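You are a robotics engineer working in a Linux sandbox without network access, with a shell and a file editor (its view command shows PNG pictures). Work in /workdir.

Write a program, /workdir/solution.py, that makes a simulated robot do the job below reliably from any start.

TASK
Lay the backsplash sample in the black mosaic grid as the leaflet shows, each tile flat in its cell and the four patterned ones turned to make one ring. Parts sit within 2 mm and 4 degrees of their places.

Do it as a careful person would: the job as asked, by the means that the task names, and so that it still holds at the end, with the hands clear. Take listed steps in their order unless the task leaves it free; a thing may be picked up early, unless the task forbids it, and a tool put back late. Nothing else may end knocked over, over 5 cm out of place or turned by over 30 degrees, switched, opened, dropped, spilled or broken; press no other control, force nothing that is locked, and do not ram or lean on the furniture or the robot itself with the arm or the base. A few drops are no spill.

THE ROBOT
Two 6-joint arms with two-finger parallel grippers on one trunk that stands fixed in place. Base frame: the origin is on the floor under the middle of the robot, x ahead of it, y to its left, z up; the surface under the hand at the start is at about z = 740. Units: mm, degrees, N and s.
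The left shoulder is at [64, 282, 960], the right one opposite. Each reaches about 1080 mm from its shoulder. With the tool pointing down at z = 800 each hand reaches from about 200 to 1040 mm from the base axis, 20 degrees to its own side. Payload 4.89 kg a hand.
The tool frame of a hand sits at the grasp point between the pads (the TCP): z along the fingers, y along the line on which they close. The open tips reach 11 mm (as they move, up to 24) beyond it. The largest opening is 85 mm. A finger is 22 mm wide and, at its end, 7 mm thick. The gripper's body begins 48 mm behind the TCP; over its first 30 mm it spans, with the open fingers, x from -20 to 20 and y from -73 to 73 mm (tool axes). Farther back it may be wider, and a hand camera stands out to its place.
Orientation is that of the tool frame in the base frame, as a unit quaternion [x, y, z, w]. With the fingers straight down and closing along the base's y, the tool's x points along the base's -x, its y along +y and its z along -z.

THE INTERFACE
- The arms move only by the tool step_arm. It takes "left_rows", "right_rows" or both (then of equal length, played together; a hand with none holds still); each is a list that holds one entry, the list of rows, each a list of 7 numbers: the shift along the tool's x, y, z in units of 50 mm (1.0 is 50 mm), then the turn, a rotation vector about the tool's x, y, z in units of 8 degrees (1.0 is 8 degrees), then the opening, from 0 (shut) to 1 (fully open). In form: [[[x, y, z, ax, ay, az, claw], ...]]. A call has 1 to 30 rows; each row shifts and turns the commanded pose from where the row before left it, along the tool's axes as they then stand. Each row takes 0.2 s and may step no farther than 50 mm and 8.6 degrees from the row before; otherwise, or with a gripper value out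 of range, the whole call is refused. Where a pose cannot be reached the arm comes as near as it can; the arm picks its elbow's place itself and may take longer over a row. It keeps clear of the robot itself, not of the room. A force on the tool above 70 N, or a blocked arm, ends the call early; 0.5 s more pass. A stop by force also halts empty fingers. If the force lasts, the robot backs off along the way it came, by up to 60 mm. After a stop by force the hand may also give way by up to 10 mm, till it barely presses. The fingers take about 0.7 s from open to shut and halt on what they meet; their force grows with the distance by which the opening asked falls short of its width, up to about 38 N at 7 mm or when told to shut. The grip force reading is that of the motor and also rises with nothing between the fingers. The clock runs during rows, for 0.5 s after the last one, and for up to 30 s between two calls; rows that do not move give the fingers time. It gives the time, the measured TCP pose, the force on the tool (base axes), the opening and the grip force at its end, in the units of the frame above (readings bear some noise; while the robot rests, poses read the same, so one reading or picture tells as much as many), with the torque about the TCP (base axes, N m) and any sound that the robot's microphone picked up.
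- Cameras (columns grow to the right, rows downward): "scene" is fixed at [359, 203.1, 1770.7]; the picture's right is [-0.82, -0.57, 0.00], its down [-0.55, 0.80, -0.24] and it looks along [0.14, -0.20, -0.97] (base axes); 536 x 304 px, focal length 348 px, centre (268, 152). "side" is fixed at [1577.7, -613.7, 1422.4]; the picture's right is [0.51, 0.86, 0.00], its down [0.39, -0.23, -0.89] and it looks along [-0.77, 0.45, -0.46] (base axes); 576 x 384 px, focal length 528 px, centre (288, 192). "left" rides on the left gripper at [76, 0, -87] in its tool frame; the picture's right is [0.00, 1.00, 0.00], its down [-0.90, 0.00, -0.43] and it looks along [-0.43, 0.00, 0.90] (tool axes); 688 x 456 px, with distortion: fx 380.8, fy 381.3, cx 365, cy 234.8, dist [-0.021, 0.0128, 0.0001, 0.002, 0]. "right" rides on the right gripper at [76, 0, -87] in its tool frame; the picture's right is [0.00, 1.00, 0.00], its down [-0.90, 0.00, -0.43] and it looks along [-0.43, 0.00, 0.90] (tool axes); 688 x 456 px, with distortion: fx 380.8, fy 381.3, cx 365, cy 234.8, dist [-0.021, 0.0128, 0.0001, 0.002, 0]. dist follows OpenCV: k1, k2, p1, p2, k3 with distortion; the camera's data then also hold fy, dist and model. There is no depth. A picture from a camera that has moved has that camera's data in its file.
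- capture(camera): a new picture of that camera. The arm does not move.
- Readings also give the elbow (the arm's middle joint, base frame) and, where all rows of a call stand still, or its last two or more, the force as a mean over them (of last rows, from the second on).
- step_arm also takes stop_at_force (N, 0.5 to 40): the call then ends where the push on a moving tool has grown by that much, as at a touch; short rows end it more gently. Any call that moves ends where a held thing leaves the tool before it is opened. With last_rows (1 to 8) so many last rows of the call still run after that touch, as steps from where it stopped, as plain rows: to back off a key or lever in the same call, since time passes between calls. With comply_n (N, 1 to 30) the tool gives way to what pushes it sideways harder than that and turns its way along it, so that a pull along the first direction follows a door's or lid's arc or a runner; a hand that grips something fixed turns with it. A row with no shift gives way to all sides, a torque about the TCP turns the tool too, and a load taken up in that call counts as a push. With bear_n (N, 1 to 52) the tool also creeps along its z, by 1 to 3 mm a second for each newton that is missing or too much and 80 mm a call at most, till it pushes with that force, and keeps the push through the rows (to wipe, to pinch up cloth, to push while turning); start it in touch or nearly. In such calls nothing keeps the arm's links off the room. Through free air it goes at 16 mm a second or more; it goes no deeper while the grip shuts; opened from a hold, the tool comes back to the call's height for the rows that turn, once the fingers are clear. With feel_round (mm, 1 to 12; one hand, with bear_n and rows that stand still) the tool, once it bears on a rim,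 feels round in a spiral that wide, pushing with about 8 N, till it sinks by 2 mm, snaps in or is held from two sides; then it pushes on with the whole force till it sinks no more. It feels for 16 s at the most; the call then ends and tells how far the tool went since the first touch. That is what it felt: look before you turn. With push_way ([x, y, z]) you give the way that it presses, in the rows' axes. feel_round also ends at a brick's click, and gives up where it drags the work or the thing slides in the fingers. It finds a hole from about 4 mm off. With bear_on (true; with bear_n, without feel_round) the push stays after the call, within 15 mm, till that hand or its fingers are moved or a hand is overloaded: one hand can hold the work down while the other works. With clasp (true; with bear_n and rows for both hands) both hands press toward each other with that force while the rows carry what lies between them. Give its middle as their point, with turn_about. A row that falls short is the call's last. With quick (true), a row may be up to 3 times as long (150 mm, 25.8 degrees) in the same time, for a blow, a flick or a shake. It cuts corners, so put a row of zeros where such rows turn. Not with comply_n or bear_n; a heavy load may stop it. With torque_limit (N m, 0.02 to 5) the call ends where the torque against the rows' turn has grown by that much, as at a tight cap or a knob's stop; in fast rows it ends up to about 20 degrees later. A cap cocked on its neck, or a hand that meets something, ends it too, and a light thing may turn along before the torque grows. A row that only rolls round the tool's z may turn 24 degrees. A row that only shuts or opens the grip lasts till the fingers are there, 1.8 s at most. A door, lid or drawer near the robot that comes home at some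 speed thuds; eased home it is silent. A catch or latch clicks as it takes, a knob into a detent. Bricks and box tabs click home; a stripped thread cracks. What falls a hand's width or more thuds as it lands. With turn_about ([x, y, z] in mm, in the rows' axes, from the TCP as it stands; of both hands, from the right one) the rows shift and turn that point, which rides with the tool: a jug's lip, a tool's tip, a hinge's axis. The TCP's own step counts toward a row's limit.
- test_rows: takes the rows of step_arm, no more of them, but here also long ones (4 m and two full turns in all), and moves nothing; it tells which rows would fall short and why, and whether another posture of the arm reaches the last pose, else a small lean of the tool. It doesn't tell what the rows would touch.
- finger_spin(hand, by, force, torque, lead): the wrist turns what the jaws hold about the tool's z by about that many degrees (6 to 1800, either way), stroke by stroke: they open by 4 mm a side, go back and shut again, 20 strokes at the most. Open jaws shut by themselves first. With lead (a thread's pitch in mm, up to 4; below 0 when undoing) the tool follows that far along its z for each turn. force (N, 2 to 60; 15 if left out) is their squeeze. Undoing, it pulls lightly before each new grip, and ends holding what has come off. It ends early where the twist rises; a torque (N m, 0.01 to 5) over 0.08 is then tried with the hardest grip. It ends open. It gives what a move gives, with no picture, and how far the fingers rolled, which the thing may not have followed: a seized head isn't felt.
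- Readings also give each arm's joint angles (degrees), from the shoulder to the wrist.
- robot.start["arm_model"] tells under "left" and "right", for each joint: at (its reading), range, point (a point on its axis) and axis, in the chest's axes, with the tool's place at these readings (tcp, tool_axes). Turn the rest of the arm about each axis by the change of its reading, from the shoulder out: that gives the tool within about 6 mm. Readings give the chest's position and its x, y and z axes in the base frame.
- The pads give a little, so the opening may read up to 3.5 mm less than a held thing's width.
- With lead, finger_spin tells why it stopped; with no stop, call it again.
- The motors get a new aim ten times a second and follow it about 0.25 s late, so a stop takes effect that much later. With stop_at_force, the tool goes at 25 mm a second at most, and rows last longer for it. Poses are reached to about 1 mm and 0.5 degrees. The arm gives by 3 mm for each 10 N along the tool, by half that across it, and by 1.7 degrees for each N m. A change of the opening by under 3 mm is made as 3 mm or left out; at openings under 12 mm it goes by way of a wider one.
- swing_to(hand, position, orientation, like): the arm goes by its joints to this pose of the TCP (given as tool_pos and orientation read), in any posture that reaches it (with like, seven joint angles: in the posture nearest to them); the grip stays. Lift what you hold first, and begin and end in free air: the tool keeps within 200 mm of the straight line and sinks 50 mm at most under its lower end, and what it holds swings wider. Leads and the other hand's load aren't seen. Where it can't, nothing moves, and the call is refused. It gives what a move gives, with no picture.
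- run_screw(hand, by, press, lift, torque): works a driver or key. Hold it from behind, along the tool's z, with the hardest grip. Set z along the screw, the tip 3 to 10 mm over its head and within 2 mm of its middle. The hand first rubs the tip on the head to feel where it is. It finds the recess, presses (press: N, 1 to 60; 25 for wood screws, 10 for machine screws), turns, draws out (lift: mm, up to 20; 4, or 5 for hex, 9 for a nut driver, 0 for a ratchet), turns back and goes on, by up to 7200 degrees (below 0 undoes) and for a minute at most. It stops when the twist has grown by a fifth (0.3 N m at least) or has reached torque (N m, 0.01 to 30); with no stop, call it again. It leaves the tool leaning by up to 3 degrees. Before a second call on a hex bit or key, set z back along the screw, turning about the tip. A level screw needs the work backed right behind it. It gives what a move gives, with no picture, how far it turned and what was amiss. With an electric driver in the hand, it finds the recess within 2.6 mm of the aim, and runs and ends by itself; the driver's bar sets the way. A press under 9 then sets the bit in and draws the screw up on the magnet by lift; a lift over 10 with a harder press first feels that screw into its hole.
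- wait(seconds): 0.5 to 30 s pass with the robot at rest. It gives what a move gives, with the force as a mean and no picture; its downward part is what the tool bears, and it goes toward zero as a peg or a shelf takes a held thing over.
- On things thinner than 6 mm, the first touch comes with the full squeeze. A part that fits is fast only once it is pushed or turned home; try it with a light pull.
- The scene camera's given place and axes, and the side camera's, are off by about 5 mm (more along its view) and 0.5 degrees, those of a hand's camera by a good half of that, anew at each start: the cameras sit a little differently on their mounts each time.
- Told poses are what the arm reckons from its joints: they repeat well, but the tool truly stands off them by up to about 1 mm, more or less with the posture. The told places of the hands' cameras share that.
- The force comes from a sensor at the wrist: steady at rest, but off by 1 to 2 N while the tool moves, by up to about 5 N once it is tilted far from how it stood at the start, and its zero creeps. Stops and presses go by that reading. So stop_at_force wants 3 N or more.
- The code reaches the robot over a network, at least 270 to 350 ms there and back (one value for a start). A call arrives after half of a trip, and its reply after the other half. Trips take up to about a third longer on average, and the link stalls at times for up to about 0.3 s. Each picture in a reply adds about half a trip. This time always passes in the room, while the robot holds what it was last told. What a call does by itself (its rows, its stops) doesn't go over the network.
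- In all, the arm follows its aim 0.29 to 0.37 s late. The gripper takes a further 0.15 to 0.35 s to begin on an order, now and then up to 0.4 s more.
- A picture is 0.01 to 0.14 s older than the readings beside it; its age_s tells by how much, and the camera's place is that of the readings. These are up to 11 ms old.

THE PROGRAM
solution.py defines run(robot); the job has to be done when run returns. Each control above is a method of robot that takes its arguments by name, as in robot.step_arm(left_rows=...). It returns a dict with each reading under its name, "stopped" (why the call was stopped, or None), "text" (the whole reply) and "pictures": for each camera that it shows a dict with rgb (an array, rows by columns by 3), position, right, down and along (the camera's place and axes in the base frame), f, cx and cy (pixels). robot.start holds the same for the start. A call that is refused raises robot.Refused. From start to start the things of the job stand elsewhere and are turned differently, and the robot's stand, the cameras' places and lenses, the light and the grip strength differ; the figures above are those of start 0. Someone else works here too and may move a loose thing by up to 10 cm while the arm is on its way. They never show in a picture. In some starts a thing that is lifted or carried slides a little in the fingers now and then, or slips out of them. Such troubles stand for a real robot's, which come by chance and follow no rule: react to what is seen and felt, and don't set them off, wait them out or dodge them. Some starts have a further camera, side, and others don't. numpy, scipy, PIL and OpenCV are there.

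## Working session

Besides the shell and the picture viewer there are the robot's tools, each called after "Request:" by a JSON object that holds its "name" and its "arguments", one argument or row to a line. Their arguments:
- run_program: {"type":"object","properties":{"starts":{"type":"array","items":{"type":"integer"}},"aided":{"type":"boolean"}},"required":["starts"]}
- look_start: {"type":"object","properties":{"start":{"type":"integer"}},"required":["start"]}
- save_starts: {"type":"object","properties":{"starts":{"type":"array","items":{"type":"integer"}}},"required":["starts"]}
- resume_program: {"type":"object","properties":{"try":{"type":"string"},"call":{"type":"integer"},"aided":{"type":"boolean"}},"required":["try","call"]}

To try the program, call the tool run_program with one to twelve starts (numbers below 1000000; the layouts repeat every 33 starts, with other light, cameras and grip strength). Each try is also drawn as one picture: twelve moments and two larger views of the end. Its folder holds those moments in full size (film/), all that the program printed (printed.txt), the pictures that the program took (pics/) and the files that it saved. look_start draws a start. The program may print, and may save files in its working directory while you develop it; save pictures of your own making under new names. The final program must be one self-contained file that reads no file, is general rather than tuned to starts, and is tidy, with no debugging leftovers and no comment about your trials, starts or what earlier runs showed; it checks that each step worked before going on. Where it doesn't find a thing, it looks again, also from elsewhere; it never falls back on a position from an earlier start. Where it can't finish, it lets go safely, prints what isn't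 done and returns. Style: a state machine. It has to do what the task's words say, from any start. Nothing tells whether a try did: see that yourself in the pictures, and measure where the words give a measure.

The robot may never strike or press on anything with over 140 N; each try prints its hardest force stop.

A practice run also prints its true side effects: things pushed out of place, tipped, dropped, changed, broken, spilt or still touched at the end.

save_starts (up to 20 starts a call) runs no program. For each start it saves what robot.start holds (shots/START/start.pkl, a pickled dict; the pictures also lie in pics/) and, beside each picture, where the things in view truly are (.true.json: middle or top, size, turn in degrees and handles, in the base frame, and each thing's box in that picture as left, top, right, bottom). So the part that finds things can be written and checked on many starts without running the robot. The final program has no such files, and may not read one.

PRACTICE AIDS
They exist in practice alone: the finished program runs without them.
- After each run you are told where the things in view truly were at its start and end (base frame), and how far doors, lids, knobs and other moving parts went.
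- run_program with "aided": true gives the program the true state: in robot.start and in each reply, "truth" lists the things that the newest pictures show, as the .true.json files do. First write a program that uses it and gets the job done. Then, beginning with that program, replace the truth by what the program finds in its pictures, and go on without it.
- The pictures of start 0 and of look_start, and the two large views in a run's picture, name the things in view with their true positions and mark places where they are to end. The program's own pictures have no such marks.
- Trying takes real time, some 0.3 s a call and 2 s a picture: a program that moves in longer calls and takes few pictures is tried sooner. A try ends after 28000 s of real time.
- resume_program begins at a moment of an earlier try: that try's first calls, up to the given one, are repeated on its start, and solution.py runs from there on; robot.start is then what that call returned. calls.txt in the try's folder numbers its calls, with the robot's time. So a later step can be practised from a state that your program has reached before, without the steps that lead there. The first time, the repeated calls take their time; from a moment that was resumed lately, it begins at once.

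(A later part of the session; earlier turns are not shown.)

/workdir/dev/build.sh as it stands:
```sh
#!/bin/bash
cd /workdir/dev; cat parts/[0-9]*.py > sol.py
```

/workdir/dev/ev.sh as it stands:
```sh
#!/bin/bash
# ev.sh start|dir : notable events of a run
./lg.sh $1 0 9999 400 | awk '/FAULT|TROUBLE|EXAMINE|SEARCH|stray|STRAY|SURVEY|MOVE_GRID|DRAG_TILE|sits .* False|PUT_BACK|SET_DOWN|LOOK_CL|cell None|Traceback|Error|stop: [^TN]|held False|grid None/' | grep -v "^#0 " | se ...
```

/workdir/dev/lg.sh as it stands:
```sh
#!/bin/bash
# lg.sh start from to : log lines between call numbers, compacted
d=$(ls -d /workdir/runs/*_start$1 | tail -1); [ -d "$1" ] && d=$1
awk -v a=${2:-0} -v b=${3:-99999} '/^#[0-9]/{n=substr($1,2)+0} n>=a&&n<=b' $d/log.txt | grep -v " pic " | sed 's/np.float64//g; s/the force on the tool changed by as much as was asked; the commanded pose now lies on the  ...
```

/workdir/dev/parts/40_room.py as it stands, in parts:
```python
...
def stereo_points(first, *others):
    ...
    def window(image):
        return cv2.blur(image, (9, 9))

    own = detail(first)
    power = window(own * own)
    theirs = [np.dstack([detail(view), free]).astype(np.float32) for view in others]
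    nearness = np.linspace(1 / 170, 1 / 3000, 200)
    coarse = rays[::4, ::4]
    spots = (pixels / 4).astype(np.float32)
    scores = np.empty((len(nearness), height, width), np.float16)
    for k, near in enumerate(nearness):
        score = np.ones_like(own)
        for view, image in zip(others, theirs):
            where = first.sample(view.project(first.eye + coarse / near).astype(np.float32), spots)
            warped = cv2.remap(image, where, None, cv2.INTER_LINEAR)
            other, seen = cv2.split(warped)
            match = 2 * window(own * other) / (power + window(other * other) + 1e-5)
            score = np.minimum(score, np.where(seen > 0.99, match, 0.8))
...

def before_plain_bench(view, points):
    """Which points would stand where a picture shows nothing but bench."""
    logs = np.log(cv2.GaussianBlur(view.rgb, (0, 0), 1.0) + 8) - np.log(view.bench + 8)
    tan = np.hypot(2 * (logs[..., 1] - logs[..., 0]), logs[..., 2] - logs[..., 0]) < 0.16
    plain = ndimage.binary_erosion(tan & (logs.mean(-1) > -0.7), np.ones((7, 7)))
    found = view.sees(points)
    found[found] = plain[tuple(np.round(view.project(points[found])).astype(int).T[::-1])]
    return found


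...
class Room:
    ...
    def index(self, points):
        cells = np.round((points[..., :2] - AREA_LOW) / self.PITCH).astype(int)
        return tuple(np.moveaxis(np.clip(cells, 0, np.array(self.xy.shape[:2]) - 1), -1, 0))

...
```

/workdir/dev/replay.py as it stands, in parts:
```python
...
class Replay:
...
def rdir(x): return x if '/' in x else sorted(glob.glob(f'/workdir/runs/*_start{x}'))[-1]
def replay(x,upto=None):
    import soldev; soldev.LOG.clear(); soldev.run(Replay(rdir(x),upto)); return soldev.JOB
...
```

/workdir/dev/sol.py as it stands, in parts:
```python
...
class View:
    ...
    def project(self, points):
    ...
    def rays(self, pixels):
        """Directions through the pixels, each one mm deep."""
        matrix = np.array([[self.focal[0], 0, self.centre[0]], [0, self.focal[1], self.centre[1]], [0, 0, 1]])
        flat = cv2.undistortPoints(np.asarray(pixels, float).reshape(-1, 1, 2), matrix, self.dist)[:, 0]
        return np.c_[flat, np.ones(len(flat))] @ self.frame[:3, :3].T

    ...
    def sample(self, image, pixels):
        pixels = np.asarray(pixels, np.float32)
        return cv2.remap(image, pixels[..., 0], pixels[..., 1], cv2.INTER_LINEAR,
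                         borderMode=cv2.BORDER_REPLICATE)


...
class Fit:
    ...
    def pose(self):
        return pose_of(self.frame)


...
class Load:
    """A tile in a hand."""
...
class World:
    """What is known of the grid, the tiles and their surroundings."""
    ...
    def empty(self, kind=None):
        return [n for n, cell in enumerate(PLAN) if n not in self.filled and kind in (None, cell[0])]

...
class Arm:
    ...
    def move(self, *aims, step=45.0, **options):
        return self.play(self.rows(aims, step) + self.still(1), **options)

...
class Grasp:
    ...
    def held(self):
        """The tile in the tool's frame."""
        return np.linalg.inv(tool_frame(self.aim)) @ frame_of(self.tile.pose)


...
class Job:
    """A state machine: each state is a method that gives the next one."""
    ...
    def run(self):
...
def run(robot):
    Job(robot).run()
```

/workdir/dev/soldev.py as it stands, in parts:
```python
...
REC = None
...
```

```bash
cd /workdir/dev; for s in 80 81 84 86; do echo "== $s"; ./ev.sh $s 135; done
```

```text
== 80
#48 t=105 PICK green [622.5 -76.9 745.0 85.1] ('left' 0 0) -> cell None
#66 t=160 MOVE_GRID Drag None ('right' 'hook' 4 180) [725.7 -10.8 778.7 -2.2] shift [-64.0 2.4]
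   #76 stop: stopped in row 6 (right hand): TOUCH [] [724.1 -12.3 779.8] F [1.1 0.1 0.4] w 0.0
   #96 stop: stopped in row 4 (right hand): TOUCH [] [724.4 -37.7 783.6] F [0.9 -0.6 -0.1] w 47.9
  FAULT drop at [854.3 -98.4 812.0 0.3 0.2 47.2]
  TROUBLE the long white tile left the hand
#207 t=406 SEARCH [854.0 -98.0]['long white']
#210 t=408 EXAMINE [('long white' [855.0 -98.0])]
   stray [854.5 -99.0 765.0 0.0 -0.3 47.1] err [1.5 1.0 0.0] 0.1
#216 t=418 PICK long white STRAY [854.5 -99.0 765.0 0.0 -0.3 47.1] ('right' 0 0) -> cell 5
   see_stray True [854.5 -99.3 765.3 -0.0 -0.4 47.1] err [1.5 0.7 0.3] 0.1
  FAULT miss by [-3.1 -4.1] -6
   grid None
#375 t=680 EXAMINE [('blue liner' [863.0 -70.0])]
   #394 stop: stopped in row 3 (right hand): TOUCH [] [635.0 -68.7 800.3] F [0.7 -0.8 -1.2] w 16.0
  TROUBLE the blue liner tile stays 8.7 mm short of its place
   #401 stop: stopped in row 3 (right hand): TOUCH [] [635.2 -70.0 799.6] F [1.3 -0.7 -1.7] w 16.0
  TROUBLE the blue liner tile stays 8.0 mm short of its place
   #408 stop: stopped in row 3 (right hand): TOUCH [] [635.4 -69.9 798.9] F [1.1 -0.1 -1.5] w 16.0
  TROUBLE the blue liner tile stays 7.3 mm short of its place
#409 t=729 PUT_BACK 
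#411 t=732 SET_DOWN 
   #412 stop: stopped in row 10 (right hand): TOUCH [] [735.4 -207.8 779.9] F [0.7 -0.8 -0.4] w 16.0
#415 t=740 SEARCH [735.0 -208.0]['blue liner']
#438 t=776 MOVE_GRID Shove None ('right' 'shove' 1 0 0) [594.5 -5.6 755.2 -2.7] shift [62.9 -3.0]
   #446 stop: stopped in row 9 (right hand): TOUCH [] [618.9 -5.7 754.1] F [1.0 0.0 -0.1] w 85.1
#459 t=808 MOVE_GRID Shove None ('right' 'shove' 1 0 0) [616.8 -6.7 755.2 -2.8] shift [38.0 -1.9]
== 81
#46 t=99 PICK green [679.7 115.1 745.0 83.6] ('left' 0 0) -> cell None
#64 t=156 MOVE_GRID Drag None ('right' 'hook' 4 180) [781.8 -22.3 778.7 1.1] shift [-99.0 -1.9]
   #74 stop: stopped in row 5 (right hand): TOUCH [] [781.6 -23.9 780.5] F [0.0 0.1 1.0] w 0.0
   #94 stop: stopped in row 5 (right hand): TOUCH [] [745.0 3.2 782.5] F [0.1 -0.6 1.3] w 48.0
   #111 stop: stopped in row 4 (right hand): TOUCH [] [745.2 -52.7 782.2] F [-0.9 -0.5 0.6] w 48.0
  FAULT drop at [795.3 -2.2 811.4 -0.1 -0.2 95.3]
  TROUBLE the patterned tile left the hand
#146 t=307 SEARCH [795.0 -2.0]['patterned']
#149 t=310 SEARCH [771.0 -25.0]['patterned']
#152 t=315 SEARCH [910.0 0.0]['patterned']
#155 t=320 EXAMINE [('patterned' [965.0 305.0])]
   grid None
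   grid None
   stray None
#161 t=330 SEARCH [790.0 -160.0]['patterned']
#164 t=336 SEARCH [890.0 180.0]['patterned']
#167 t=343 EXAMINE [('patterned' [792.0 -10.0])]
   stray [795.5 -2.5 770.1 2.8 -0.9 -83.9] err [0.5 -0.5 0.1] 0.1
#173 t=354 PICK patterned STRAY [795.5 -2.5 770.1 2.8 -0.9 -83.9] ('right' 2 0) -> cell 2
   see_stray True [795.8 -1.3 770.1 2.6 -1.0 -84.1] err [0.8 0.7 0.1] -0.1
   #206 stop: stopped in row 5 (left hand): the held thing left the tool; the commanded pose is now the measured one [] [904.3 231.9 81
  TROUBLE the long white tile left the hand
#207 t=418 SEARCH [904.0 232.0]['long white']
   #216 stop: stopped in row 5 (left hand): TOUCH [] [906.2 230.7 768.9] F [-0.4 0.5 1.0] w 60.1
  TROUBLE the fingers stay 4.7 mm short of their grasp
#255 t=496 PICK green [856.5 -207.6 745.0 66.3] ('right' 0 0) -> cell None
#274 t=532 DRAG_TILE Drag ('long white' [963.9 -201.4 745.0 167.6] False) ('right' 0 0 15) [968.2 -200.3 775.7 14.6 3.5 13.6] shift [-3
   #279 stop: stopped in row 6 (right hand): TOUCH [] [967.9 -200.3 777.0] F [-0.5 0.7 0.0] w 0.0
#303 t=585 DRAG_TILE Drag ('long white' [1015.4 -278.2 745.0 -0.4] False) ('right' 0 0 26) [1014.9 -278.3 776.1 25.7 3.8 8.4] shift [-7
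   #308 stop: stopped in row 6 (right hand): TOUCH [] [1015.1 -278.6 777.2] F [0.2 1.1 -0.7] w 0.0
   #440 stop: stopped in row 4 (right hand): TOUCH [] [656.9 28.8 790.8] F [0.4 -0.2 0.0] w 16.1
  FAULT miss by [6.8 2.6] 0
#466 t=870 MOVE_GRID Shove None ('right' 'shove' 0 1 0) [773.8 -159.9 755.2 91.1] shift [-0.7 38.0]
   sits 8 False mis 4.5 true off [-0.4 0.8 0.0] -0
#501 t=930 EXAMINE [('green' [692.0 77.0])]
   sits 15 False mis 2.4 true off [-2.5 104.6 0.0] -1
#513 t=950 EXAMINE [('blue liner' [887.0 -50.0])]
   sits 15 False mis 6.5 true off [-2.4 104.8 0.0] -1
   stray [884.1 -50.5 765.9 27.1 -1.5 91.0] err [0.1 -105.5 2.9] 1.0
#519 t=959 PICK blue liner STRAY [884.1 -50.5 765.9 27.1 -1.5 91.0] ('right' 0 0) -> cell 15
   see_stray True [884.1 -49.3 766.0 27.3 -1.2 90.4] err [0.1 -104.3 3.0] 0.4
   held False [-0.2 0.0 -26.1 0.0 -1.2 0.0] err [2.8 -102.7 23.6] 1.0
  TROUBLE the blue liner tile does not show between the fingers
   held False [-0.2 0.0 -26.1 0.0 -1.2 0.0] err [2.2 -102.6 22.7] 1.0
  TROUBLE the blue liner tile does not show between the fingers
   held False [-0.2 0.0 -26.1 0.0 -1.2 0.0] err [1.7 -103.3 23.5] 0.5
  TROUBLE the blue liner tile does not show between the fingers
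#538 t=990 PUT_BACK 
#540 t=995 SET_DOWN 
   #541 stop: stopped in row 11 (right hand): TOUCH [] [881.3 -150.0 778.7] F [0.6 0.4 0.9] w 14.3
#544 t=1004 SEARCH [881.0 -150.0]['blue liner']
#570 t=1050 MOVE_GRID Shove None ('left' 'shove' 0 -1 0) [769.9 139.2 755.2 -89.0] shift [0.6 -34.2]
#590 t=1083 MOVE_GRID Shove None ('left' 'shove' 1 0 0) [616.8 -24.2 755.2 1.2] shift [103.7 2.2]
   sits 5 False mis 3.7 true off [-1.4 1.2 0.0] -0
#608 t=1120 EXAMINE [('long white' [943.0 -19.0])]
== 84
#46 t=96 MOVE_GRID Drag None ('left' 'hook' 4 180) [741.6 -41.6 778.7 -0.4] shift [-89.0 0.6]
   #56 stop: stopped in row 6 (left hand): TOUCH [] [742.0 -41.3 779.5] F [0.6 0.1 1.6] w 0.0
   #95 stop: stopped in row 5 (right hand): TOUCH [] [770.0 -66.8 781.6] F [0.6 0.4 0.3] w 48.0
   #112 stop: stopped in row 4 (right hand): TOUCH [] [769.9 -15.8 782.9] F [-0.4 0.7 -0.4] w 48.0
#116 t=236 DRAG_TILE Drag ('patterned' [954.1 217.0 745.0 110.5] False) ('left' 0 0 15) [958.4 216.0 775.7 14.6 -3.3 -12.8] shift [-19.
   #123 stop: stopped in row 6 (left hand): TOUCH [] [958.6 216.6 776.2] F [0.3 0.0 2.2] w 0.0
  TROUBLE the fingers shut to 0.0 mm on the long white tile
#165 t=321 SEARCH [796.0 233.0]['long white']
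  FAULT miss by [-6.7 -3.7] 0
   sits 6 False mis 5.3 true off [-5.7 0.6 3.0] 1 tilt 3
#207 t=387 EXAMINE [('long white' [743.0 36.0])]
   sits 6 False mis 6.0 true off [-5.6 0.6 3.0] 1 tilt 3
   stray [737.0 35.9 763.2 0.2 2.4 0.8] err [0.0 -1.1 0.2] -0.2 tilt 3
#213 t=395 DRAG_TILE Drag ('long white' [737.0 35.9 763.2 0.2 2.4 0.8] True) ('left' 0 0 0) [737.0 35.9 791.9 0.0 -0.0 -29.6] shift [11
   #218 stop: stopped in row 6 (left hand): TOUCH [] [736.8 35.9 792.4] F [0.3 0.1 1.5] w 0.0
#221 t=413 EXAMINE [('long white' [743.0 37.0])]
  FAULT miss by [3.9 1.0] 0
   sits 12 False mis 3.7 true off [-2.0 1.0 0.0] -0
#420 t=740 EXAMINE [('blue liner' [630.0 12.0])]
#432 t=755 MOVE_GRID Shove None ('right' 'shove' 1 0 0) [586.0 -39.8 755.2 -0.5] shift [95.7 -0.8]
== 86
   #52 stop: stopped in row 6 (right hand): TOUCH [] [814.9 -191.5 768.5] F [-0.8 -0.5 1.4] w 60.5
  TROUBLE the fingers stay 4.3 mm short of their grasp
  FAULT drop at [674.4 -52.7 812.3 -67.3]
  TROUBLE the patterned tile left the hand
#123 t=243 SEARCH [674.0 -53.0]['patterned']
#126 t=245 EXAMINE [('patterned' [680.0 -58.0])]
   stray [681.0 -53.5 763.1 5.1 -1.2 113.9] err [0.0 -0.5 0.1] -0.1 tilt 5
#132 t=256 PICK patterned STRAY [681.0 -53.5 763.1 5.1 -1.2 113.9] ('left' 3 0) -> cell 0
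   see_stray True [681.0 -53.9 763.0 5.2 -1.0 114.4] err [-0.0 -0.9 0.0] 0.4 tilt 5
   #177 stop: stopped in row 9 (left hand): the held thing left the tool; the commanded pose is now the measured one [] [662.5 21.8 812
  TROUBLE the long white tile left the hand
#178 t=326 SEARCH [662.0 22.0]['long white']
#181 t=329 EXAMINE [('long white' [635.0 80.0]) ('long white' [858.0 -112.0])]
   stray [634.9 80.3 756.6 -11.2 -9.3 12.1] err [-0.1 -0.7 -0.4] -0.9 tilt 15
#187 t=338 DRAG_TILE Drag ('long white' [634.9 80.3 756.6 -11.2 -9.3 12.1] True) ('left' 0 0 0) [634.9 80.3 785.4 0.0 -0.0 -30.6] shift
   #192 stop: stopped in row 5 (left hand): TOUCH [] [635.5 79.9 789.2] F [0.0 -0.2 0.6] w 0.0
#195 t=354 EXAMINE [('long white' [626.0 96.0])]
   stray [626.3 93.8 752.7 -9.0 -5.7 20.6] err [-0.7 -1.2 -0.3] -0.4 tilt 10
#201 t=360 PICK long white STRAY [626.3 93.8 752.7 -9.0 -5.7 20.6] ('left' 0 -22) -> cell 6
   see_stray True [626.2 93.3 752.6 -9.1 -5.0 20.5] err [-0.8 -1.7 -0.4] -0.5 tilt 10
   held False [13.3 -1.1 -15.5 -0.1 -4.8 0.3] err [-5.9 -7.7 -1.6] -0.8 tilt 10
  TROUBLE the long white tile does not show between the fingers
   held False [13.3 -1.1 -15.5 -0.1 -4.8 0.3] err [-5.9 -7.6 -1.6] -0.8 tilt 10
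  TROUBLE the long white tile does not show between the fingers
   held False [13.3 -1.1 -15.5 -0.1 -4.8 0.3] err [-5.9 -7.6 -1.3] -0.8 tilt 10
  TROUBLE the long white tile does not show between the fingers
#221 t=388 PUT_BACK 
#223 t=391 SET_DOWN 
#227 t=400 SEARCH [601.0 92.0]['long white']
   #372 stop: stopped in row 4 (left hand): TOUCH [] [782.4 122.5 790.2] F [-1.0 -0.1 -0.4] w 16.0
   #390 stop: stopped in row 4 (left hand): TOUCH [] [635.3 -52.4 792.0] F [-1.3 -0.2 -0.1] w 16.0
#413 t=708 DRAG_TILE Drag ('blue liner' [1096.8 -244.9 748.0 166.0] False) ('right' 41 -7 34) [1055.6 -225.9 782.7 33.5 5.7 54.6] shift
#416 t=714 DRAG_TILE Drag ('blue liner' [1096.3 -242.3 748.0 165.6] False) ('right' 41 -7 34) [1055.1 -223.0 782.7 33.5 5.7 54.7] shift
   #421 stop: stopped in row 7 (right hand): TOUCH [] [1055.2 -222.8 779.3] F [-0.2 -1.9 0.2] w 0.0
#428 t=741 PICK blue liner [939.9 -246.5 748.0 167.8] ('right' 0 22) -> cell None
   sits 12 False mis 2.5 true off [1.3 -0.4 0.0] 1
#472 t=814 EXAMINE [('blue liner' [631.0 -51.0])]
   sits 7 False mis 2.9 true off [1.2 1.9 0.0] 1
#484 t=830 EXAMINE [('long white' [807.0 -50.0])]
```

```bash
cd /workdir/dev; ./lg.sh 86 44 70 190 | grep -v " pic " | head -30; echo; ./lg.sh 71 222 250 190 | grep -v " pic "| head -24; echo; ./lg.sh 81 200 228 190 | grep -v " pic "| head -24
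```

```text
#46 t=96 CALIBRATE 
#46 t=96 TAKE_STOCK 
   notice 11 known [3 2 4 2] errs [('p' (2.9)) ('l' (3.3)) ('l' (4.2)) ('b' (3.0)) ('p' (5.3)) ('p' (4.0)) ('g' (4.4)) ('b' (2.3)) ('g' (3.1)) ('g' (6.8)) ('g' (7.2))]
   notice 13 known [4 3 4 3] errs [('b' (250.1)) ('l' (2.1)) ('b' (2.2)) ('p' (1.7)) ('p' (2.4)) ('l' (2.3)) ('g' (2.0)) ('g' (2.2)) ('l' (3.5)) ('g' (1.5)) ('g' (2.0)) ('p' (2.8)) ('p' (2.6
   notice 8 known [4 4 4 4] errs [('l' (4.2)) ('p' (4.4)) ('l' (5.8)) ('b' (255.2)) ('b' (5.9)) ('g' (4.8)) ('g' (12.9))]
   notice 8 known [4 4 4 4] errs [('b' (249.0)) ('l' (1.5)) ('g' (1.6)) ('l' (3.3)) ('g' (2.1)) ('l' (2.3)) ('p' (2.5)) ('b' (2.7))]
   notice 1 known [4 4 4 4] errs [('p' (2.4))]
   notice 0 known [4 4 4 4] errs []
   notice 2 known [4 4 4 4] errs [('g' (4.5)) ('p' (2.4))]
   notice 2 known [4 4 4 4] errs [('g' (5.9))]
   notice 2 known [4 4 4 4] errs []
   notice 0 known [4 4 4 4] errs []
   notice 1 known [4 4 4 4] errs []
   notice 1 known [4 4 4 4] errs []
#46 t=96 PICK patterned [814.4 -192.0 745.0 -50.1] ('right' 2 0) open 60.0 cost 0 -> cell 1
   notice 2 known [4 4 4 4] errs []
   regrasp [814.9 -191.7 764.2 129.8] open 60.0 cost 0 err [0.9 0.3 0.0] -0.2
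   settled #51 off [-0.2 -0.1 0.8 0.1 -0.0 -0.2]
   #52 stop: stopped in row 6 (right hand): TOUCH [] [814.9 -191.5 768.5] F [-0.8 -0.5 1.4] w 60.5
   feel 4.3 at [814.9 -191.5 768.5 0.1 -0.0 129.7] F [-0.8 -0.5 1.4]
  TROUBLE the fingers stay 4.3 mm short of their grasp
#52 t=127 RECOVER 
#53 t=129 PICK patterned [814.9 -191.7 745.0 -50.2] ('right' 0 0) open 60.0 cost 0 -> cell 1
   notice 1 known [4 4 4 4] errs []
   regrasp [821.2 -221.6 764.2 -52.7] open 60.0 cost 0 err [0.2 0.4 0.0] -0.7
   notice 2 known [4 4 4 4] errs []
   regrasp [821.1 -221.3 764.2 -52.7] open 60.0 cost 0 err [0.1 0.7 0.0] -0.7
   settled #61 off [0.1 0.7 -0.6 0.1 -0.1 -0.1]
   feel 0.2 at [821.5 -220.9 764.4 0.1 -0.1 -52.7] F [-0.6 0.2 0.1]
#64 t=148 CARRY 

#229 t=435 PICK long white [894.4 -90.8 745.0 41.7] ('right' 0 -22) open 52.6 cost 22 -> cell 5
   notice 1 known [0 2 4 4] errs []
   regrasp [877.7 -106.1 764.2 41.6] open 52.6 cost 22 err [-0.8 0.5 0.0] -0.4
   settled #234 off [-0.0 0.1 -0.1 0.2 -0.2 -0.0]
   #235 stop: stopped in row 5 (right hand): TOUCH [] [877.9 -106.1 768.2] F [-0.5 0.7 0.1] w 52.4
   feel 4.0 at [877.9 -106.1 768.2 0.0 -0.1 41.6] F [-0.5 0.7 0.1]
  TROUBLE the fingers stay 4.0 mm short of their grasp
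#235 t=448 RECOVER 
#236 t=450 PICK long white [894.2 -91.5 745.0 41.6] ('right' 0 -12) open 52.6 cost 22 -> cell 5
   notice 1 known [0 2 4 4] errs []
   regrasp [885.1 -99.3 764.2 41.6] open 52.6 cost 22 err [-0.9 0.6 0.0] -0.4
   settled #241 off [0.5 0.2 -0.4 0.3 -0.1 -0.0]
   feel 1.0 at [886.1 -99.3 765.2 0.3 -0.0 41.6] F [0.4 -1.1 1.3]
#244 t=462 CARRY 
   held True [11.0 0.1 -20.5 0.0 1.8 -0.1] err [-0.6 1.1 -0.1] -0.6 tilt 2
   grid [744.1 -18.0 750.1 0.1 -0.1 135.9] n 196 share 0.82 err [-1.9 1.0 0.1] -0.1
#247 t=466 LAY 
   settled #248 off [0.3 -0.1 0.4 -0.0 -0.1 -0.0]
   feel -0.1 at [790.4 46.1 787.4 1.2 -1.3 -44.0] F [-0.5 -0.2 -1.1]

#207 t=418 RECOVER 
#207 t=418 SEARCH [904.0 232.0]['long white']
   notice 4 known [0 4 4 4] errs []
#210 t=421 PICK long white [905.4 230.7 745.0 12.5] ('left' 0 0) open 60.0 cost 0 -> cell 6
   notice 2 known [0 4 4 4] errs [('g' (1.6))]
   regrasp [906.0 230.8 764.2 12.6] open 60.0 cost 0 err [1.0 -0.2 0.0] 0.6
   settled #215 off [-0.0 0.0 -0.4 0.3 0.2 -0.2]
   #216 stop: stopped in row 5 (left hand): TOUCH [] [906.2 230.7 768.9] F [-0.4 0.5 1.0] w 60.1
   feel 4.7 at [906.2 230.7 768.9 0.3 0.2 12.4] F [-0.4 0.5 1.0]
  TROUBLE the fingers stay 4.7 mm short of their grasp
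#216 t=436 RECOVER 
#217 t=438 PICK long white [906.0 230.8 745.0 12.6] ('left' 0 -12) open 60.0 cost 6 -> cell 6
   notice 2 known [0 4 4 4] errs [('g' (1.8))]
   regrasp None err [-0.9 -0.9 0.0] 0.4
#220 t=440 PICK long white [967.1 219.1 745.0 12.4] ('left' 0 -22) open 52.6 cost 51 -> cell 7
   notice 3 known [0 4 4 4] errs [('g' (1.5))]
   regrasp [945.9 214.1 764.2 12.3] open 52.6 cost 52 err [-0.6 -1.2 0.0] 0.3
   settled #225 off [-0.1 -0.2 0.2 -0.5 0.2 0.1]
   feel 0.3 at [945.6 213.9 764.5 -0.5 0.1 12.4] F [-1.0 0.2 1.1]
#228 t=453 CARRY 
   held True [22.5 -0.7 -19.7 -0.1 -0.4 0.4] err [-0.5 -1.3 -0.4] 0.3
   grid [771.1 -24.4 750.0 0.1 -0.1 91.1] n 190 share 0.93 err [0.1 -0.4 0.0] 0.1
```

```bash
cd /workdir/dev; ./lg.sh 80 366 438 170 | grep -v " pic \|notice" | head -60;  ./lg.sh 84 152 168 170 | grep -v " pic " | head -20
```

```text
#366 t=667 CARRY 
   held True [-2.1 0.5 -24.8 -0.0 -0.3 -0.3] err [-1.8 -100.6 23.3] -0.6
   grid [751.0 -12.8 749.8 -0.1 -0.1 87.4] n 82 share 0.92 err [1.0 0.2 -0.2] -0.6
#369 t=671 LAY 
   settled #370 off [-0.1 -0.2 0.2 0.2 -0.1 0.0]
   feel 0.1 at [861.7 -72.3 790.0 0.2 0.1 -92.3] F [1.0 -0.3 -0.5]
#374 t=680 CHECK 
   grid None
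#375 t=680 EXAMINE [('blue liner' [863.0 -70.0])]
   grid [751.1 -12.3 749.7 -0.1 -0.1 87.3] n 107 share 0.60 err [1.1 0.7 -0.3] -0.7
   grid [752.1 -12.2 749.8 87.4] n 120 share 0.68 err [2.1 0.8 -0.2] -0.6
   sits 15 True mis 1.1 true off [2.4 103.6 0.0] 1
   sits 15 True mis 0.9 true off [2.4 103.6 0.0] 1
#381 t=686 PICK blue liner [738.7 -203.8 748.0 61.9] ('right' 0 -12) open 28.0 cost 7 -> cell 14
   regrasp [732.4 -214.1 772.8 61.7] open 28.0 cost 7 err [1.1 0.5 0.0] -0.3
   settled #386 off [0.1 0.2 0.2 0.2 -0.0 0.1]
   feel 0.7 at [732.3 -214.2 773.5 0.2 -0.0 61.8] F [0.9 -0.2 0.3]
#389 t=704 CARRY 
   held True [13.6 0.1 -24.3 -0.0 -9.6 0.0] err [2.0 1.9 -0.2] 0.3 tilt 1
   grid [751.7 -12.6 750.3 -0.1 -0.2 87.3] n 151 share 0.94 err [1.7 0.4 0.3] -0.7
#392 t=707 LAY 
   settled #393 off [0.2 -0.3 -0.2 0.2 -0.3 -0.1]
   #394 stop: stopped in row 3 (right hand): TOUCH [] [635.0 -68.7 800.3] F [0.7 -0.8 -1.2] w 16.0
   feel 8.7 at [635.0 -68.7 800.3 -0.2 -9.9 87.2] F [0.7 -0.8 -1.2]
  TROUBLE the blue liner tile stays 8.7 mm short of its place
#394 t=710 RECOVER 
#395 t=712 CARRY 
   held True [13.6 0.4 -24.3 -0.1 -9.2 0.3] err [1.2 1.2 -0.4] 0.5 tilt 9
   grid [751.4 -13.3 750.4 -0.1 -0.2 87.4] n 144 share 0.95 err [1.4 -0.3 0.4] -0.6
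#398 t=714 LAY 
   settled #400 off [0.4 -0.4 0.4 -0.3 -0.2 0.0]
   #401 stop: stopped in row 3 (right hand): TOUCH [] [635.2 -70.0 799.6] F [1.3 -0.7 -1.7] w 16.0
   feel 8.0 at [635.2 -70.0 799.6 -0.7 -9.4 87.2] F [1.3 -0.7 -1.7]
  TROUBLE the blue liner tile stays 8.0 mm short of its place
#401 t=719 RECOVER 
#402 t=720 CARRY 
   held True [13.7 0.2 -24.2 -0.0 -9.4 0.2] err [1.9 1.3 -0.7] 0.2 tilt 8
   grid [751.7 -13.3 750.2 -0.1 -0.2 87.4] n 143 share 0.96 err [1.7 -0.3 0.2] -0.6
#405 t=722 LAY 
   settled #407 off [-0.1 -0.4 0.2 0.3 -0.1 0.3]
   #408 stop: stopped in row 3 (right hand): TOUCH [] [635.4 -69.9 798.9] F [1.1 -0.1 -1.5] w 16.0
   feel 7.3 at [635.4 -69.9 798.9 -0.2 -9.4 87.5] F [1.1 -0.1 -1.5]
  TROUBLE the blue liner tile stays 7.3 mm short of its place
#408 t=727 RECOVER 
#409 t=729 PUT_BACK 
#411 t=732 SET_DOWN 
   #412 stop: stopped in row 10 (right hand): TOUCH [] [735.4 -207.8 779.9] F [0.7 -0.8 -0.4] w 16.0
   feel 13.4 at [735.4 -207.8 779.9 -4.8 -7.7 57.3] F [0.7 -0.8 -0.4]
#415 t=740 SEARCH [735.0 -208.0]['blue liner']
#418 t=742 PICK blue liner [740.9 -201.6 748.0 57.1] ('right' 2 12) open 28.0 cost 8 -> cell 14
   regrasp [733.1 -212.8 772.8 -122.8] open 28.0 cost 6 err [0.6 0.3 0.0] 0.2
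   settled #423 off [0.1 -0.3 -0.4 0.2 0.3 0.1]
   feel 0.0 at [733.0 -213.0 772.8 0.2 0.3 -122.8] F [0.7 0.0 0.5]
#426 t=761 CARRY 
   held True [-11.8 0.5 -24.9 -0.0 -0.0 0.1] err [1.4 1.2 -0.1] -0.3
   grid [751.3 -13.5 750.2 0.0 -0.1 87.5] n 107 share 0.95 err [1.3 -0.5 0.2] -0.5
#429 t=764 LAY 
   settled #430 off [-0.1 0.1 -0.1 0.0 0.1 0.1]
   feel 0.2 at [633.8 -72.3 790.0 0.0 0.2 -92.4] F [1.0 -0.2 -0.3]
#434 t=773 CHECK 
#153 t=300 PICK long white [797.1 233.3 745.0 7.6] ('left' 0 0) open 60.0 cost 0 -> cell 4
   notice 1 known [0 4 4 4] errs []
   regrasp [795.8 232.6 764.2 7.8] open 60.0 cost 0 err [0.8 -0.4 0.0] -0.2
   settled #159 off [0.2 -0.2 0.7 0.1 0.4 -0.1]
   feel -0.1 at [796.1 232.2 764.1 0.1 0.4 7.7] F [0.1 0.4 1.1]
  TROUBLE the fingers shut to 0.0 mm on the long white tile
#161 t=313 RECOVER 
#162 t=315 PICK long white [795.8 232.6 745.0 7.8] ('left' 2 0) open 60.0 cost 0 -> cell 4
   notice 0 known [0 3 4 4] errs []
#165 t=321 SEARCH [796.0 233.0]['long white']
   notice 5 known [0 4 4 4] errs []
#168 t=325 PICK long white [866.0 205.1 745.0 9.1] ('left' 2 0) open 60.0 cost 0 -> cell 4
   notice 2 known [0 4 4 4] errs [('b' (1.8))]
   regrasp [865.7 205.0 764.2 -170.9] open 60.0 cost 0 err [-0.3 0.0 0.0] 0.1
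   settled #173 off [0.6 0.4 0.4 -0.1 0.3 -0.2]
   feel 0.3 at [866.4 205.4 764.5 -0.1 0.3 -171.1] F [-0.1 0.3 1.4]
```

```bash
cd /workdir/dev; ./lg.sh 81 500 520 170 | grep -v " pic \|notice" | head -22; echo; ./lg.sh 71 286 302 170 | grep -v " pic \|notice" | head; python3 show.py 80 391,397,404,428 2 640 2>&1 | tail -1; cat show.py | head -20
```

```text
#501 t=930 EXAMINE [('green' [692.0 77.0])]
   grid [772.3 0.2 750.3 90.9] n 122 share 0.60 err [1.3 -0.8 0.3] -0.1
   grid [771.7 0.2 750.0 -0.0 -0.3 91.0] n 256 share 0.83 err [0.7 -0.8 -0.0] -0.0
   sits 8 True mis 0.6 true off [-1.1 1.1 0.0] 0
   sits 8 True mis 0.3 true off [-1.1 1.1 0.0] 0
#507 t=941 INSPECT 
   grid [771.7 0.5 749.1 0.1 0.0 91.0] n 252 share 0.89 err [0.7 -0.5 -0.9] -0.0
   sits 9 True mis 1.6 true off [0.6 0.2 0.0] 0
   sits 11 True mis 1.6 true off [-1.0 0.2 0.0] -1
   sits 12 None mis None true off [0.2 1.4 0.0] 0
   sits 14 True mis 1.6 true off [0.4 0.4 0.0] 0
   sits 15 False mis 2.4 true off [-2.5 104.6 0.0] -1
   grid [772.0 0.5 749.1 0.1 -0.1 91.0] n 276 share 0.97 err [1.0 -0.5 -0.9] -0.0
#513 t=950 EXAMINE [('blue liner' [887.0 -50.0])]
   grid [771.5 0.1 750.0 0.0 -0.0 91.0] n 94 share 0.57 err [0.5 -0.9 0.0] 0.0
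   grid [771.7 0.5 750.3 -0.0 0.3 91.0] n 215 share 0.67 err [0.7 -0.5 0.3] 0.0
   sits 15 False mis 6.5 true off [-2.4 104.8 0.0] -1
   stray [884.1 -50.5 765.9 27.1 -1.5 91.0] err [0.1 -105.5 2.9] 1.0
#519 t=959 PICK blue liner STRAY [884.1 -50.5 765.9 27.1 -1.5 91.0] ('right' 0 0) open 28.0 cost 45 -> cell 15
   grid [770.6 2.3 749.8 -0.1 -0.1 90.9] n 192 share 0.67 err [-0.4 1.3 -0.2] -0.1
   see_stray True [884.1 -49.3 766.0 27.3 -1.2 90.4] err [0.1 -104.3 3.0] 0.4
   regrasp [884.1 -49.3 789.1 90.4] open 28.0 cost 45 err [0.1 -104.3 3.0] 0.4

#292 t=548 CARRY 
   held True [-3.8 0.0 -20.3 0.2 8.3 -0.4] err [-3.1 -2.3 4.6] -0.5 tilt 4
   grid [745.8 -18.4 749.8 -0.1 -0.0 135.9] n 172 share 0.81 err [-0.2 0.6 -0.2] -0.1
#295 t=550 LAY 
   settled #296 off [-0.3 0.1 0.2 0.4 -0.2 -0.3]
   feel 1.0 at [747.1 -128.2 789.8 6.4 5.7 45.9] F [-2.1 -1.6 2.8]
#300 t=559 CHECK 
   grid [745.7 -18.0 749.9 -0.2 -0.0 135.9] n 458 share 0.94 err [-0.3 1.0 -0.1] -0.1
   sits 10 False mis 4.0 true off [3.5 2.3 3.0] 0 tilt 6
#301 t=559 EXAMINE [('green' [748.0 -128.0])]
ValueError: need at least one array to concatenate
# show.py run first last [cols w]: montage of the k-th captures (by order); or with 'c' prefix by call numbers
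import sys; from replay import *; from mont import *
d=rdir(sys.argv[1]); F=pics(d)
calls=[int(l.split()[0]) for l in open(d+'/calls.txt') if l.split()[-1]=='capture']
sel=[]
for a in sys.argv[2].split(','):
    lo,hi=(a.split('-')+[a])[:2]; sel+=[(c,f) for c,f in zip(calls,F) if int(lo)<=c<=int(hi)]
cols=int(sys.argv[3]) if len(sys.argv)>3 else 4; w=int(sys.argv[4]) if len(sys.argv)>4 else 344
save('/workdir/dev/o.png',montage([cv2.imread(f)[...,::-1] for c,f in sel],cols,w,[f"{c} {f.split('_')[-1][0]}" for c,f in sel])); print(len(sel))
```

View /workdir/dev/o.png

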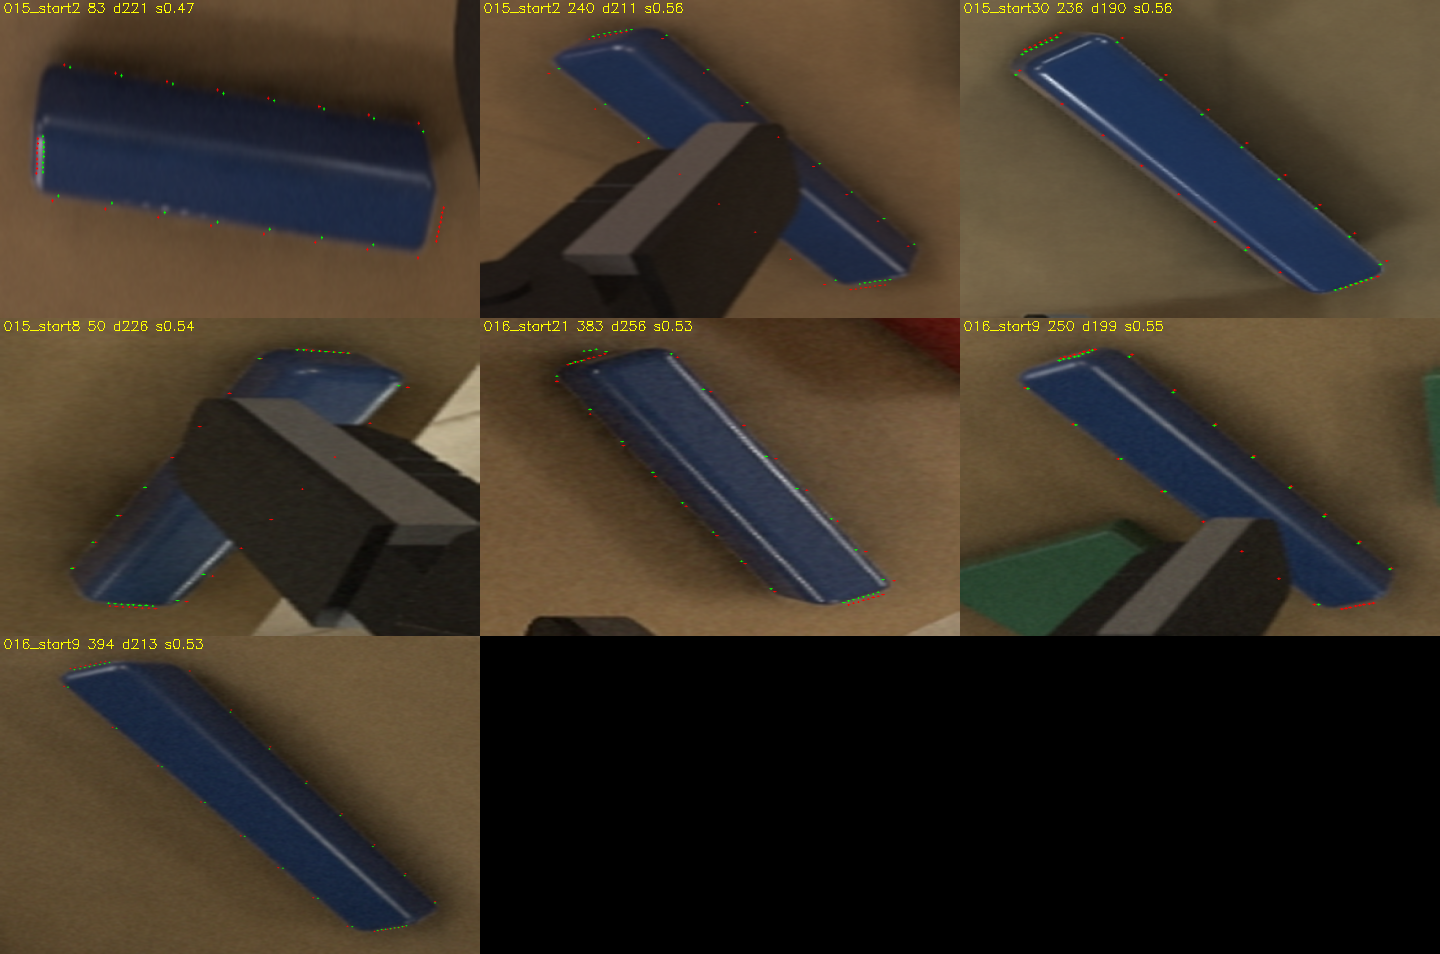

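```bash
cd /workdir/dev; cat > dumpall.py <<'E'
# dumpall.py module rundir : samples of held / sits measurements from a replay
import sys, copy, pickle, importlib, numpy as np
from replay import Replay, rdir
S=importlib.import_module(sys.argv[1]); d=sys.argv[2]; OUT=[]; C={}
def vs(v):
    if id(v) not in C: C[id(v)]=(v,v.rgb.astype(np.uint8))
    return dict(picture=dict(rgb=C[id(v)][1],f=v.focal[0],fy=v.focal[1],cx=v.centre[0]+.5,cy=v.centre[1]+.5,dist=v.dist,position=v.frame[:3,3].copy(),right=v.frame[:3,0].copy(),down=v.frame[:3,1].copy(),along=v.frame[:3,2].copy()),tool=v.tool,width=S.JOB.arm.width,bench=v.bench,id=id(v))
def ws():
    w=S.JOB.world
    return dict(grid=w.grid.copy(),filled=set(w.filled),tiles=[(t.kind.name,t.pose.copy()) for t in w.tiles],truth=S.REC.truth,call=len(S.REC.calls))
m=S.Load.measure
def measure(l,view):
    e=dict(what='held',kind=l.tile.kind.name,quarter=l.quarter,held=l.held.copy(),view=vs(view),cell=S.JOB.move.cell,**ws()); ok=m(l,view); e['out']=l.held.copy(); OUT.append(e); return ok
S.Load.measure=measure
sl=S.World.sits
def sits(w,view,cell):
    e=dict(what='sits',cell=cell,view=vs(view),by=sys._getframe(1).f_code.co_name+sys._getframe(2).f_code.co_name,**ws()); e['out']=sl(w,view,cell); OUT.append(e); return e['out']
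S.World.sits=sits
S.run(Replay(d)); pickle.dump(OUT,open('cache/d_'+d.split('/')[-1]+'.pkl','wb')); print(d,len(OUT))
E
(for r in 71 73 77 79 80 81 82 84 85 86; do echo "soldev017 ../runs/017_start$r"; done; for r in 21 6 9; do echo "soldev016 ../runs/016_start$r"; done) | OMP_NUM_THREADS=1 xargs -P2 -L1 python3 dumpall.py 2>&1 | grep "runs/\|Error\|End" | tr '\n' ';'
```

```text
Still running in the background as job /tmp/bash_jobs.1000/e9e0bd7ec4be (pid 6354).
```

```bash
cd /workdir/dev; cat /tmp/bash_jobs.1000/e9e0bd7ec4be/stdout; echo; python3 - <<'E'
p='parts/40_room.py'; s=open(p).read()
a=s.index("    scores = np.empty((len(nearness), height, width), np.float16)"); b=s.index("def before_plain_bench")
new='''    rows, cols = np.nonzero(free & (power > 0.025 ** 2))
    scores = np.empty((len(nearness), len(rows)), np.float16)
    for k, near in enumerate(nearness):
        score = np.ones_like(own)
        for view, image in zip(others, theirs):
            where = first.sample(view.project(first.eye + coarse / near).astype(np.float32), spots)
            other, seen = cv2.split(cv2.remap(image, where, None, cv2.INTER_LINEAR))
            match = 2 * window(own * other) / (power + window(other * other) + 1e-5)
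            score = np.minimum(score, np.where(seen > 0.99, match, 0.8))
        scores[k] = score[rows, cols]
    highest, best, rival = np.full(len(rows), -1.0), np.zeros(len(rows), int), np.full(len(rows), -1.0)
    for k, score in enumerate(scores):
        best, highest = np.where(score > highest, k, best), np.maximum(score, highest)
    best = np.clip(best, 1, len(nearness) - 2)
    for k, score in enumerate(scores):
        rival = np.where(np.abs(best - k) > 4, np.maximum(rival, score), rival)
    before, top, after = (scores[best + k, np.arange(len(best))].astype(float) for k in (-1, 0, 1))
    step = best + np.clip(0.5 * (before - after) / np.minimum(before - 2 * top + after, -1e-3), -0.5, 0.5)
    near = np.interp(step, np.arange(len(nearness)), nearness)
    return (first.eye + rays[rows, cols] / near[:, None])[(highest > 0.62) & (rival < highest - 0.04)]


'''
open(p,'w').write(s[:a]+new+s[b:])
E
./build.sh; cat > t18.py <<'E'
import sys,resource,importlib,time,numpy as np,replay
M=importlib.import_module(sys.argv[1]); R=replay.Replay(replay.rdir('80'),int(sys.argv[2]))
sp=M.stereo_points
def f(*v):
    t=time.time(); o=sp(*v); print('  stereo',len(o),o.mean(0).round(2),f'{time.time()-t:.1f}s rss',resource.getrusage(0).ru_maxrss//1024); return o
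M.stereo_points=f
print('base',resource.getrusage(0).ru_maxrss//1024)
try: M.Job(R).run()
except replay.End as e: print(e)
print('peak MB',resource.getrusage(0).ru_maxrss//1024)
E
python3 t18.py soldev017 60 & python3 t18.py sol 60 > /tmp/b.txt; wait; cat /tmp/b.txt
```

```text
../runs/017_start73 48;../runs/017_start71 55;../runs/017_start77 49;../runs/017_start79 52;../runs/017_start80 87;../runs/017_start81 141;../runs/017_start82 98;../runs/017_start84 89;../runs/017_start85 68;../runs/017_start86 92;../runs/016_start21 69;../runs/016_start9 167;../runs/016_start6 123;
base 102
base 102
  stereo 43450 [528.5  210.52 264.1 ] 3.4s rss 207
  stereo 39778 [ 486.43 -251.86  251.41] 3.5s rss 215
  stereo 95284 [1103.99  181.25  677.15] 3.4s rss 271
  stereo 106492 [1012.18 -193.45  793.91] 3.2s rss 281
end at 60
peak MB 474Traceback (most recent call last):
  File "/workdir/dev/t18.py", line 8, in <module>
    try: M.Job(R).run()
         ~~~~~~~~~~~~^^
  File "/workdir/dev/soldev017.py", line 1762, in run
    state = state()
  File "/workdir/dev/soldev017.py", line 2302, in g
    if name != 'choose': log(f'#{len(REC.calls)} t={REC.t:.0f} cpu={time.process_time() - T0:.0f}', name.upper(), d)
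                                     ^^^^^^^^^
AttributeError: 'NoneType' object has no attribute 'calls'
```

```bash
cd /workdir/dev; cat > t18.py <<'E'
import sys,resource,importlib,time,numpy as np,replay,tracemalloc,functools
M=importlib.import_module(sys.argv[1]); R=replay.Replay(replay.rdir('80'),int(sys.argv[2]))
tracemalloc.start(); P={}
def spy(o,n):
    f=getattr(o,n)
    @functools.wraps(f)
    def g(*a,**k):
        b=tracemalloc.get_traced_memory()[0]; tracemalloc.reset_peak(); r=f(*a,**k); P[n]=max(P.get(n,(0,0)),((tracemalloc.get_traced_memory()[1]-b)>>20,b>>20)); return r
    setattr(o,n,g)
for n in 'stereo_points trusted_points find_grid spot_tiles bench_sides fit_grid'.split(): spy(M,n)
for o,n in ((M.Room,'__init__'),(M.Room,'hidden'),(M.World,'search_spots'),(M.Planner,'presses'),(M.Planner,'better_places'),(M.Planner,'viewpoints'),(M.World,'chart')): spy(o,n)
try: M.run(R)
except replay.End as e: print(e)
print(P,'peak MB',resource.getrusage(0).ru_maxrss//1024)
E
python3 t18.py soldev017 60 2>&1 | tail -1 & python3 t18.py sol 60 2>&1 | tail -1 > /tmp/b.txt; wait; cat /tmp/b.txt
```

```text
{'stereo_points': (662, 42), 'find_grid': (63, 44), 'trusted_points': (43, 101), '__init__': (184, 96), 'hidden': (4, 103), 'viewpoints': (0, 90), 'fit_grid': (7, 95), 'chart': (28, 95), 'spot_tiles': (61, 103), 'bench_sides': (6, 103), 'search_spots': (24, 96), 'better_places': (1, 57)} peak MB 858
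{'stereo_points': (98, 42), 'find_grid': (63, 44), 'trusted_points': (43, 101), '__init__': (184, 96), 'hidden': (4, 103), 'viewpoints': (0, 90), 'fit_grid': (7, 95), 'chart': (28, 95), 'spot_tiles': (61, 102), 'bench_sides': (6, 103), 'search_spots': (24, 95), 'better_places': (1, 57)} peak MB 444
```

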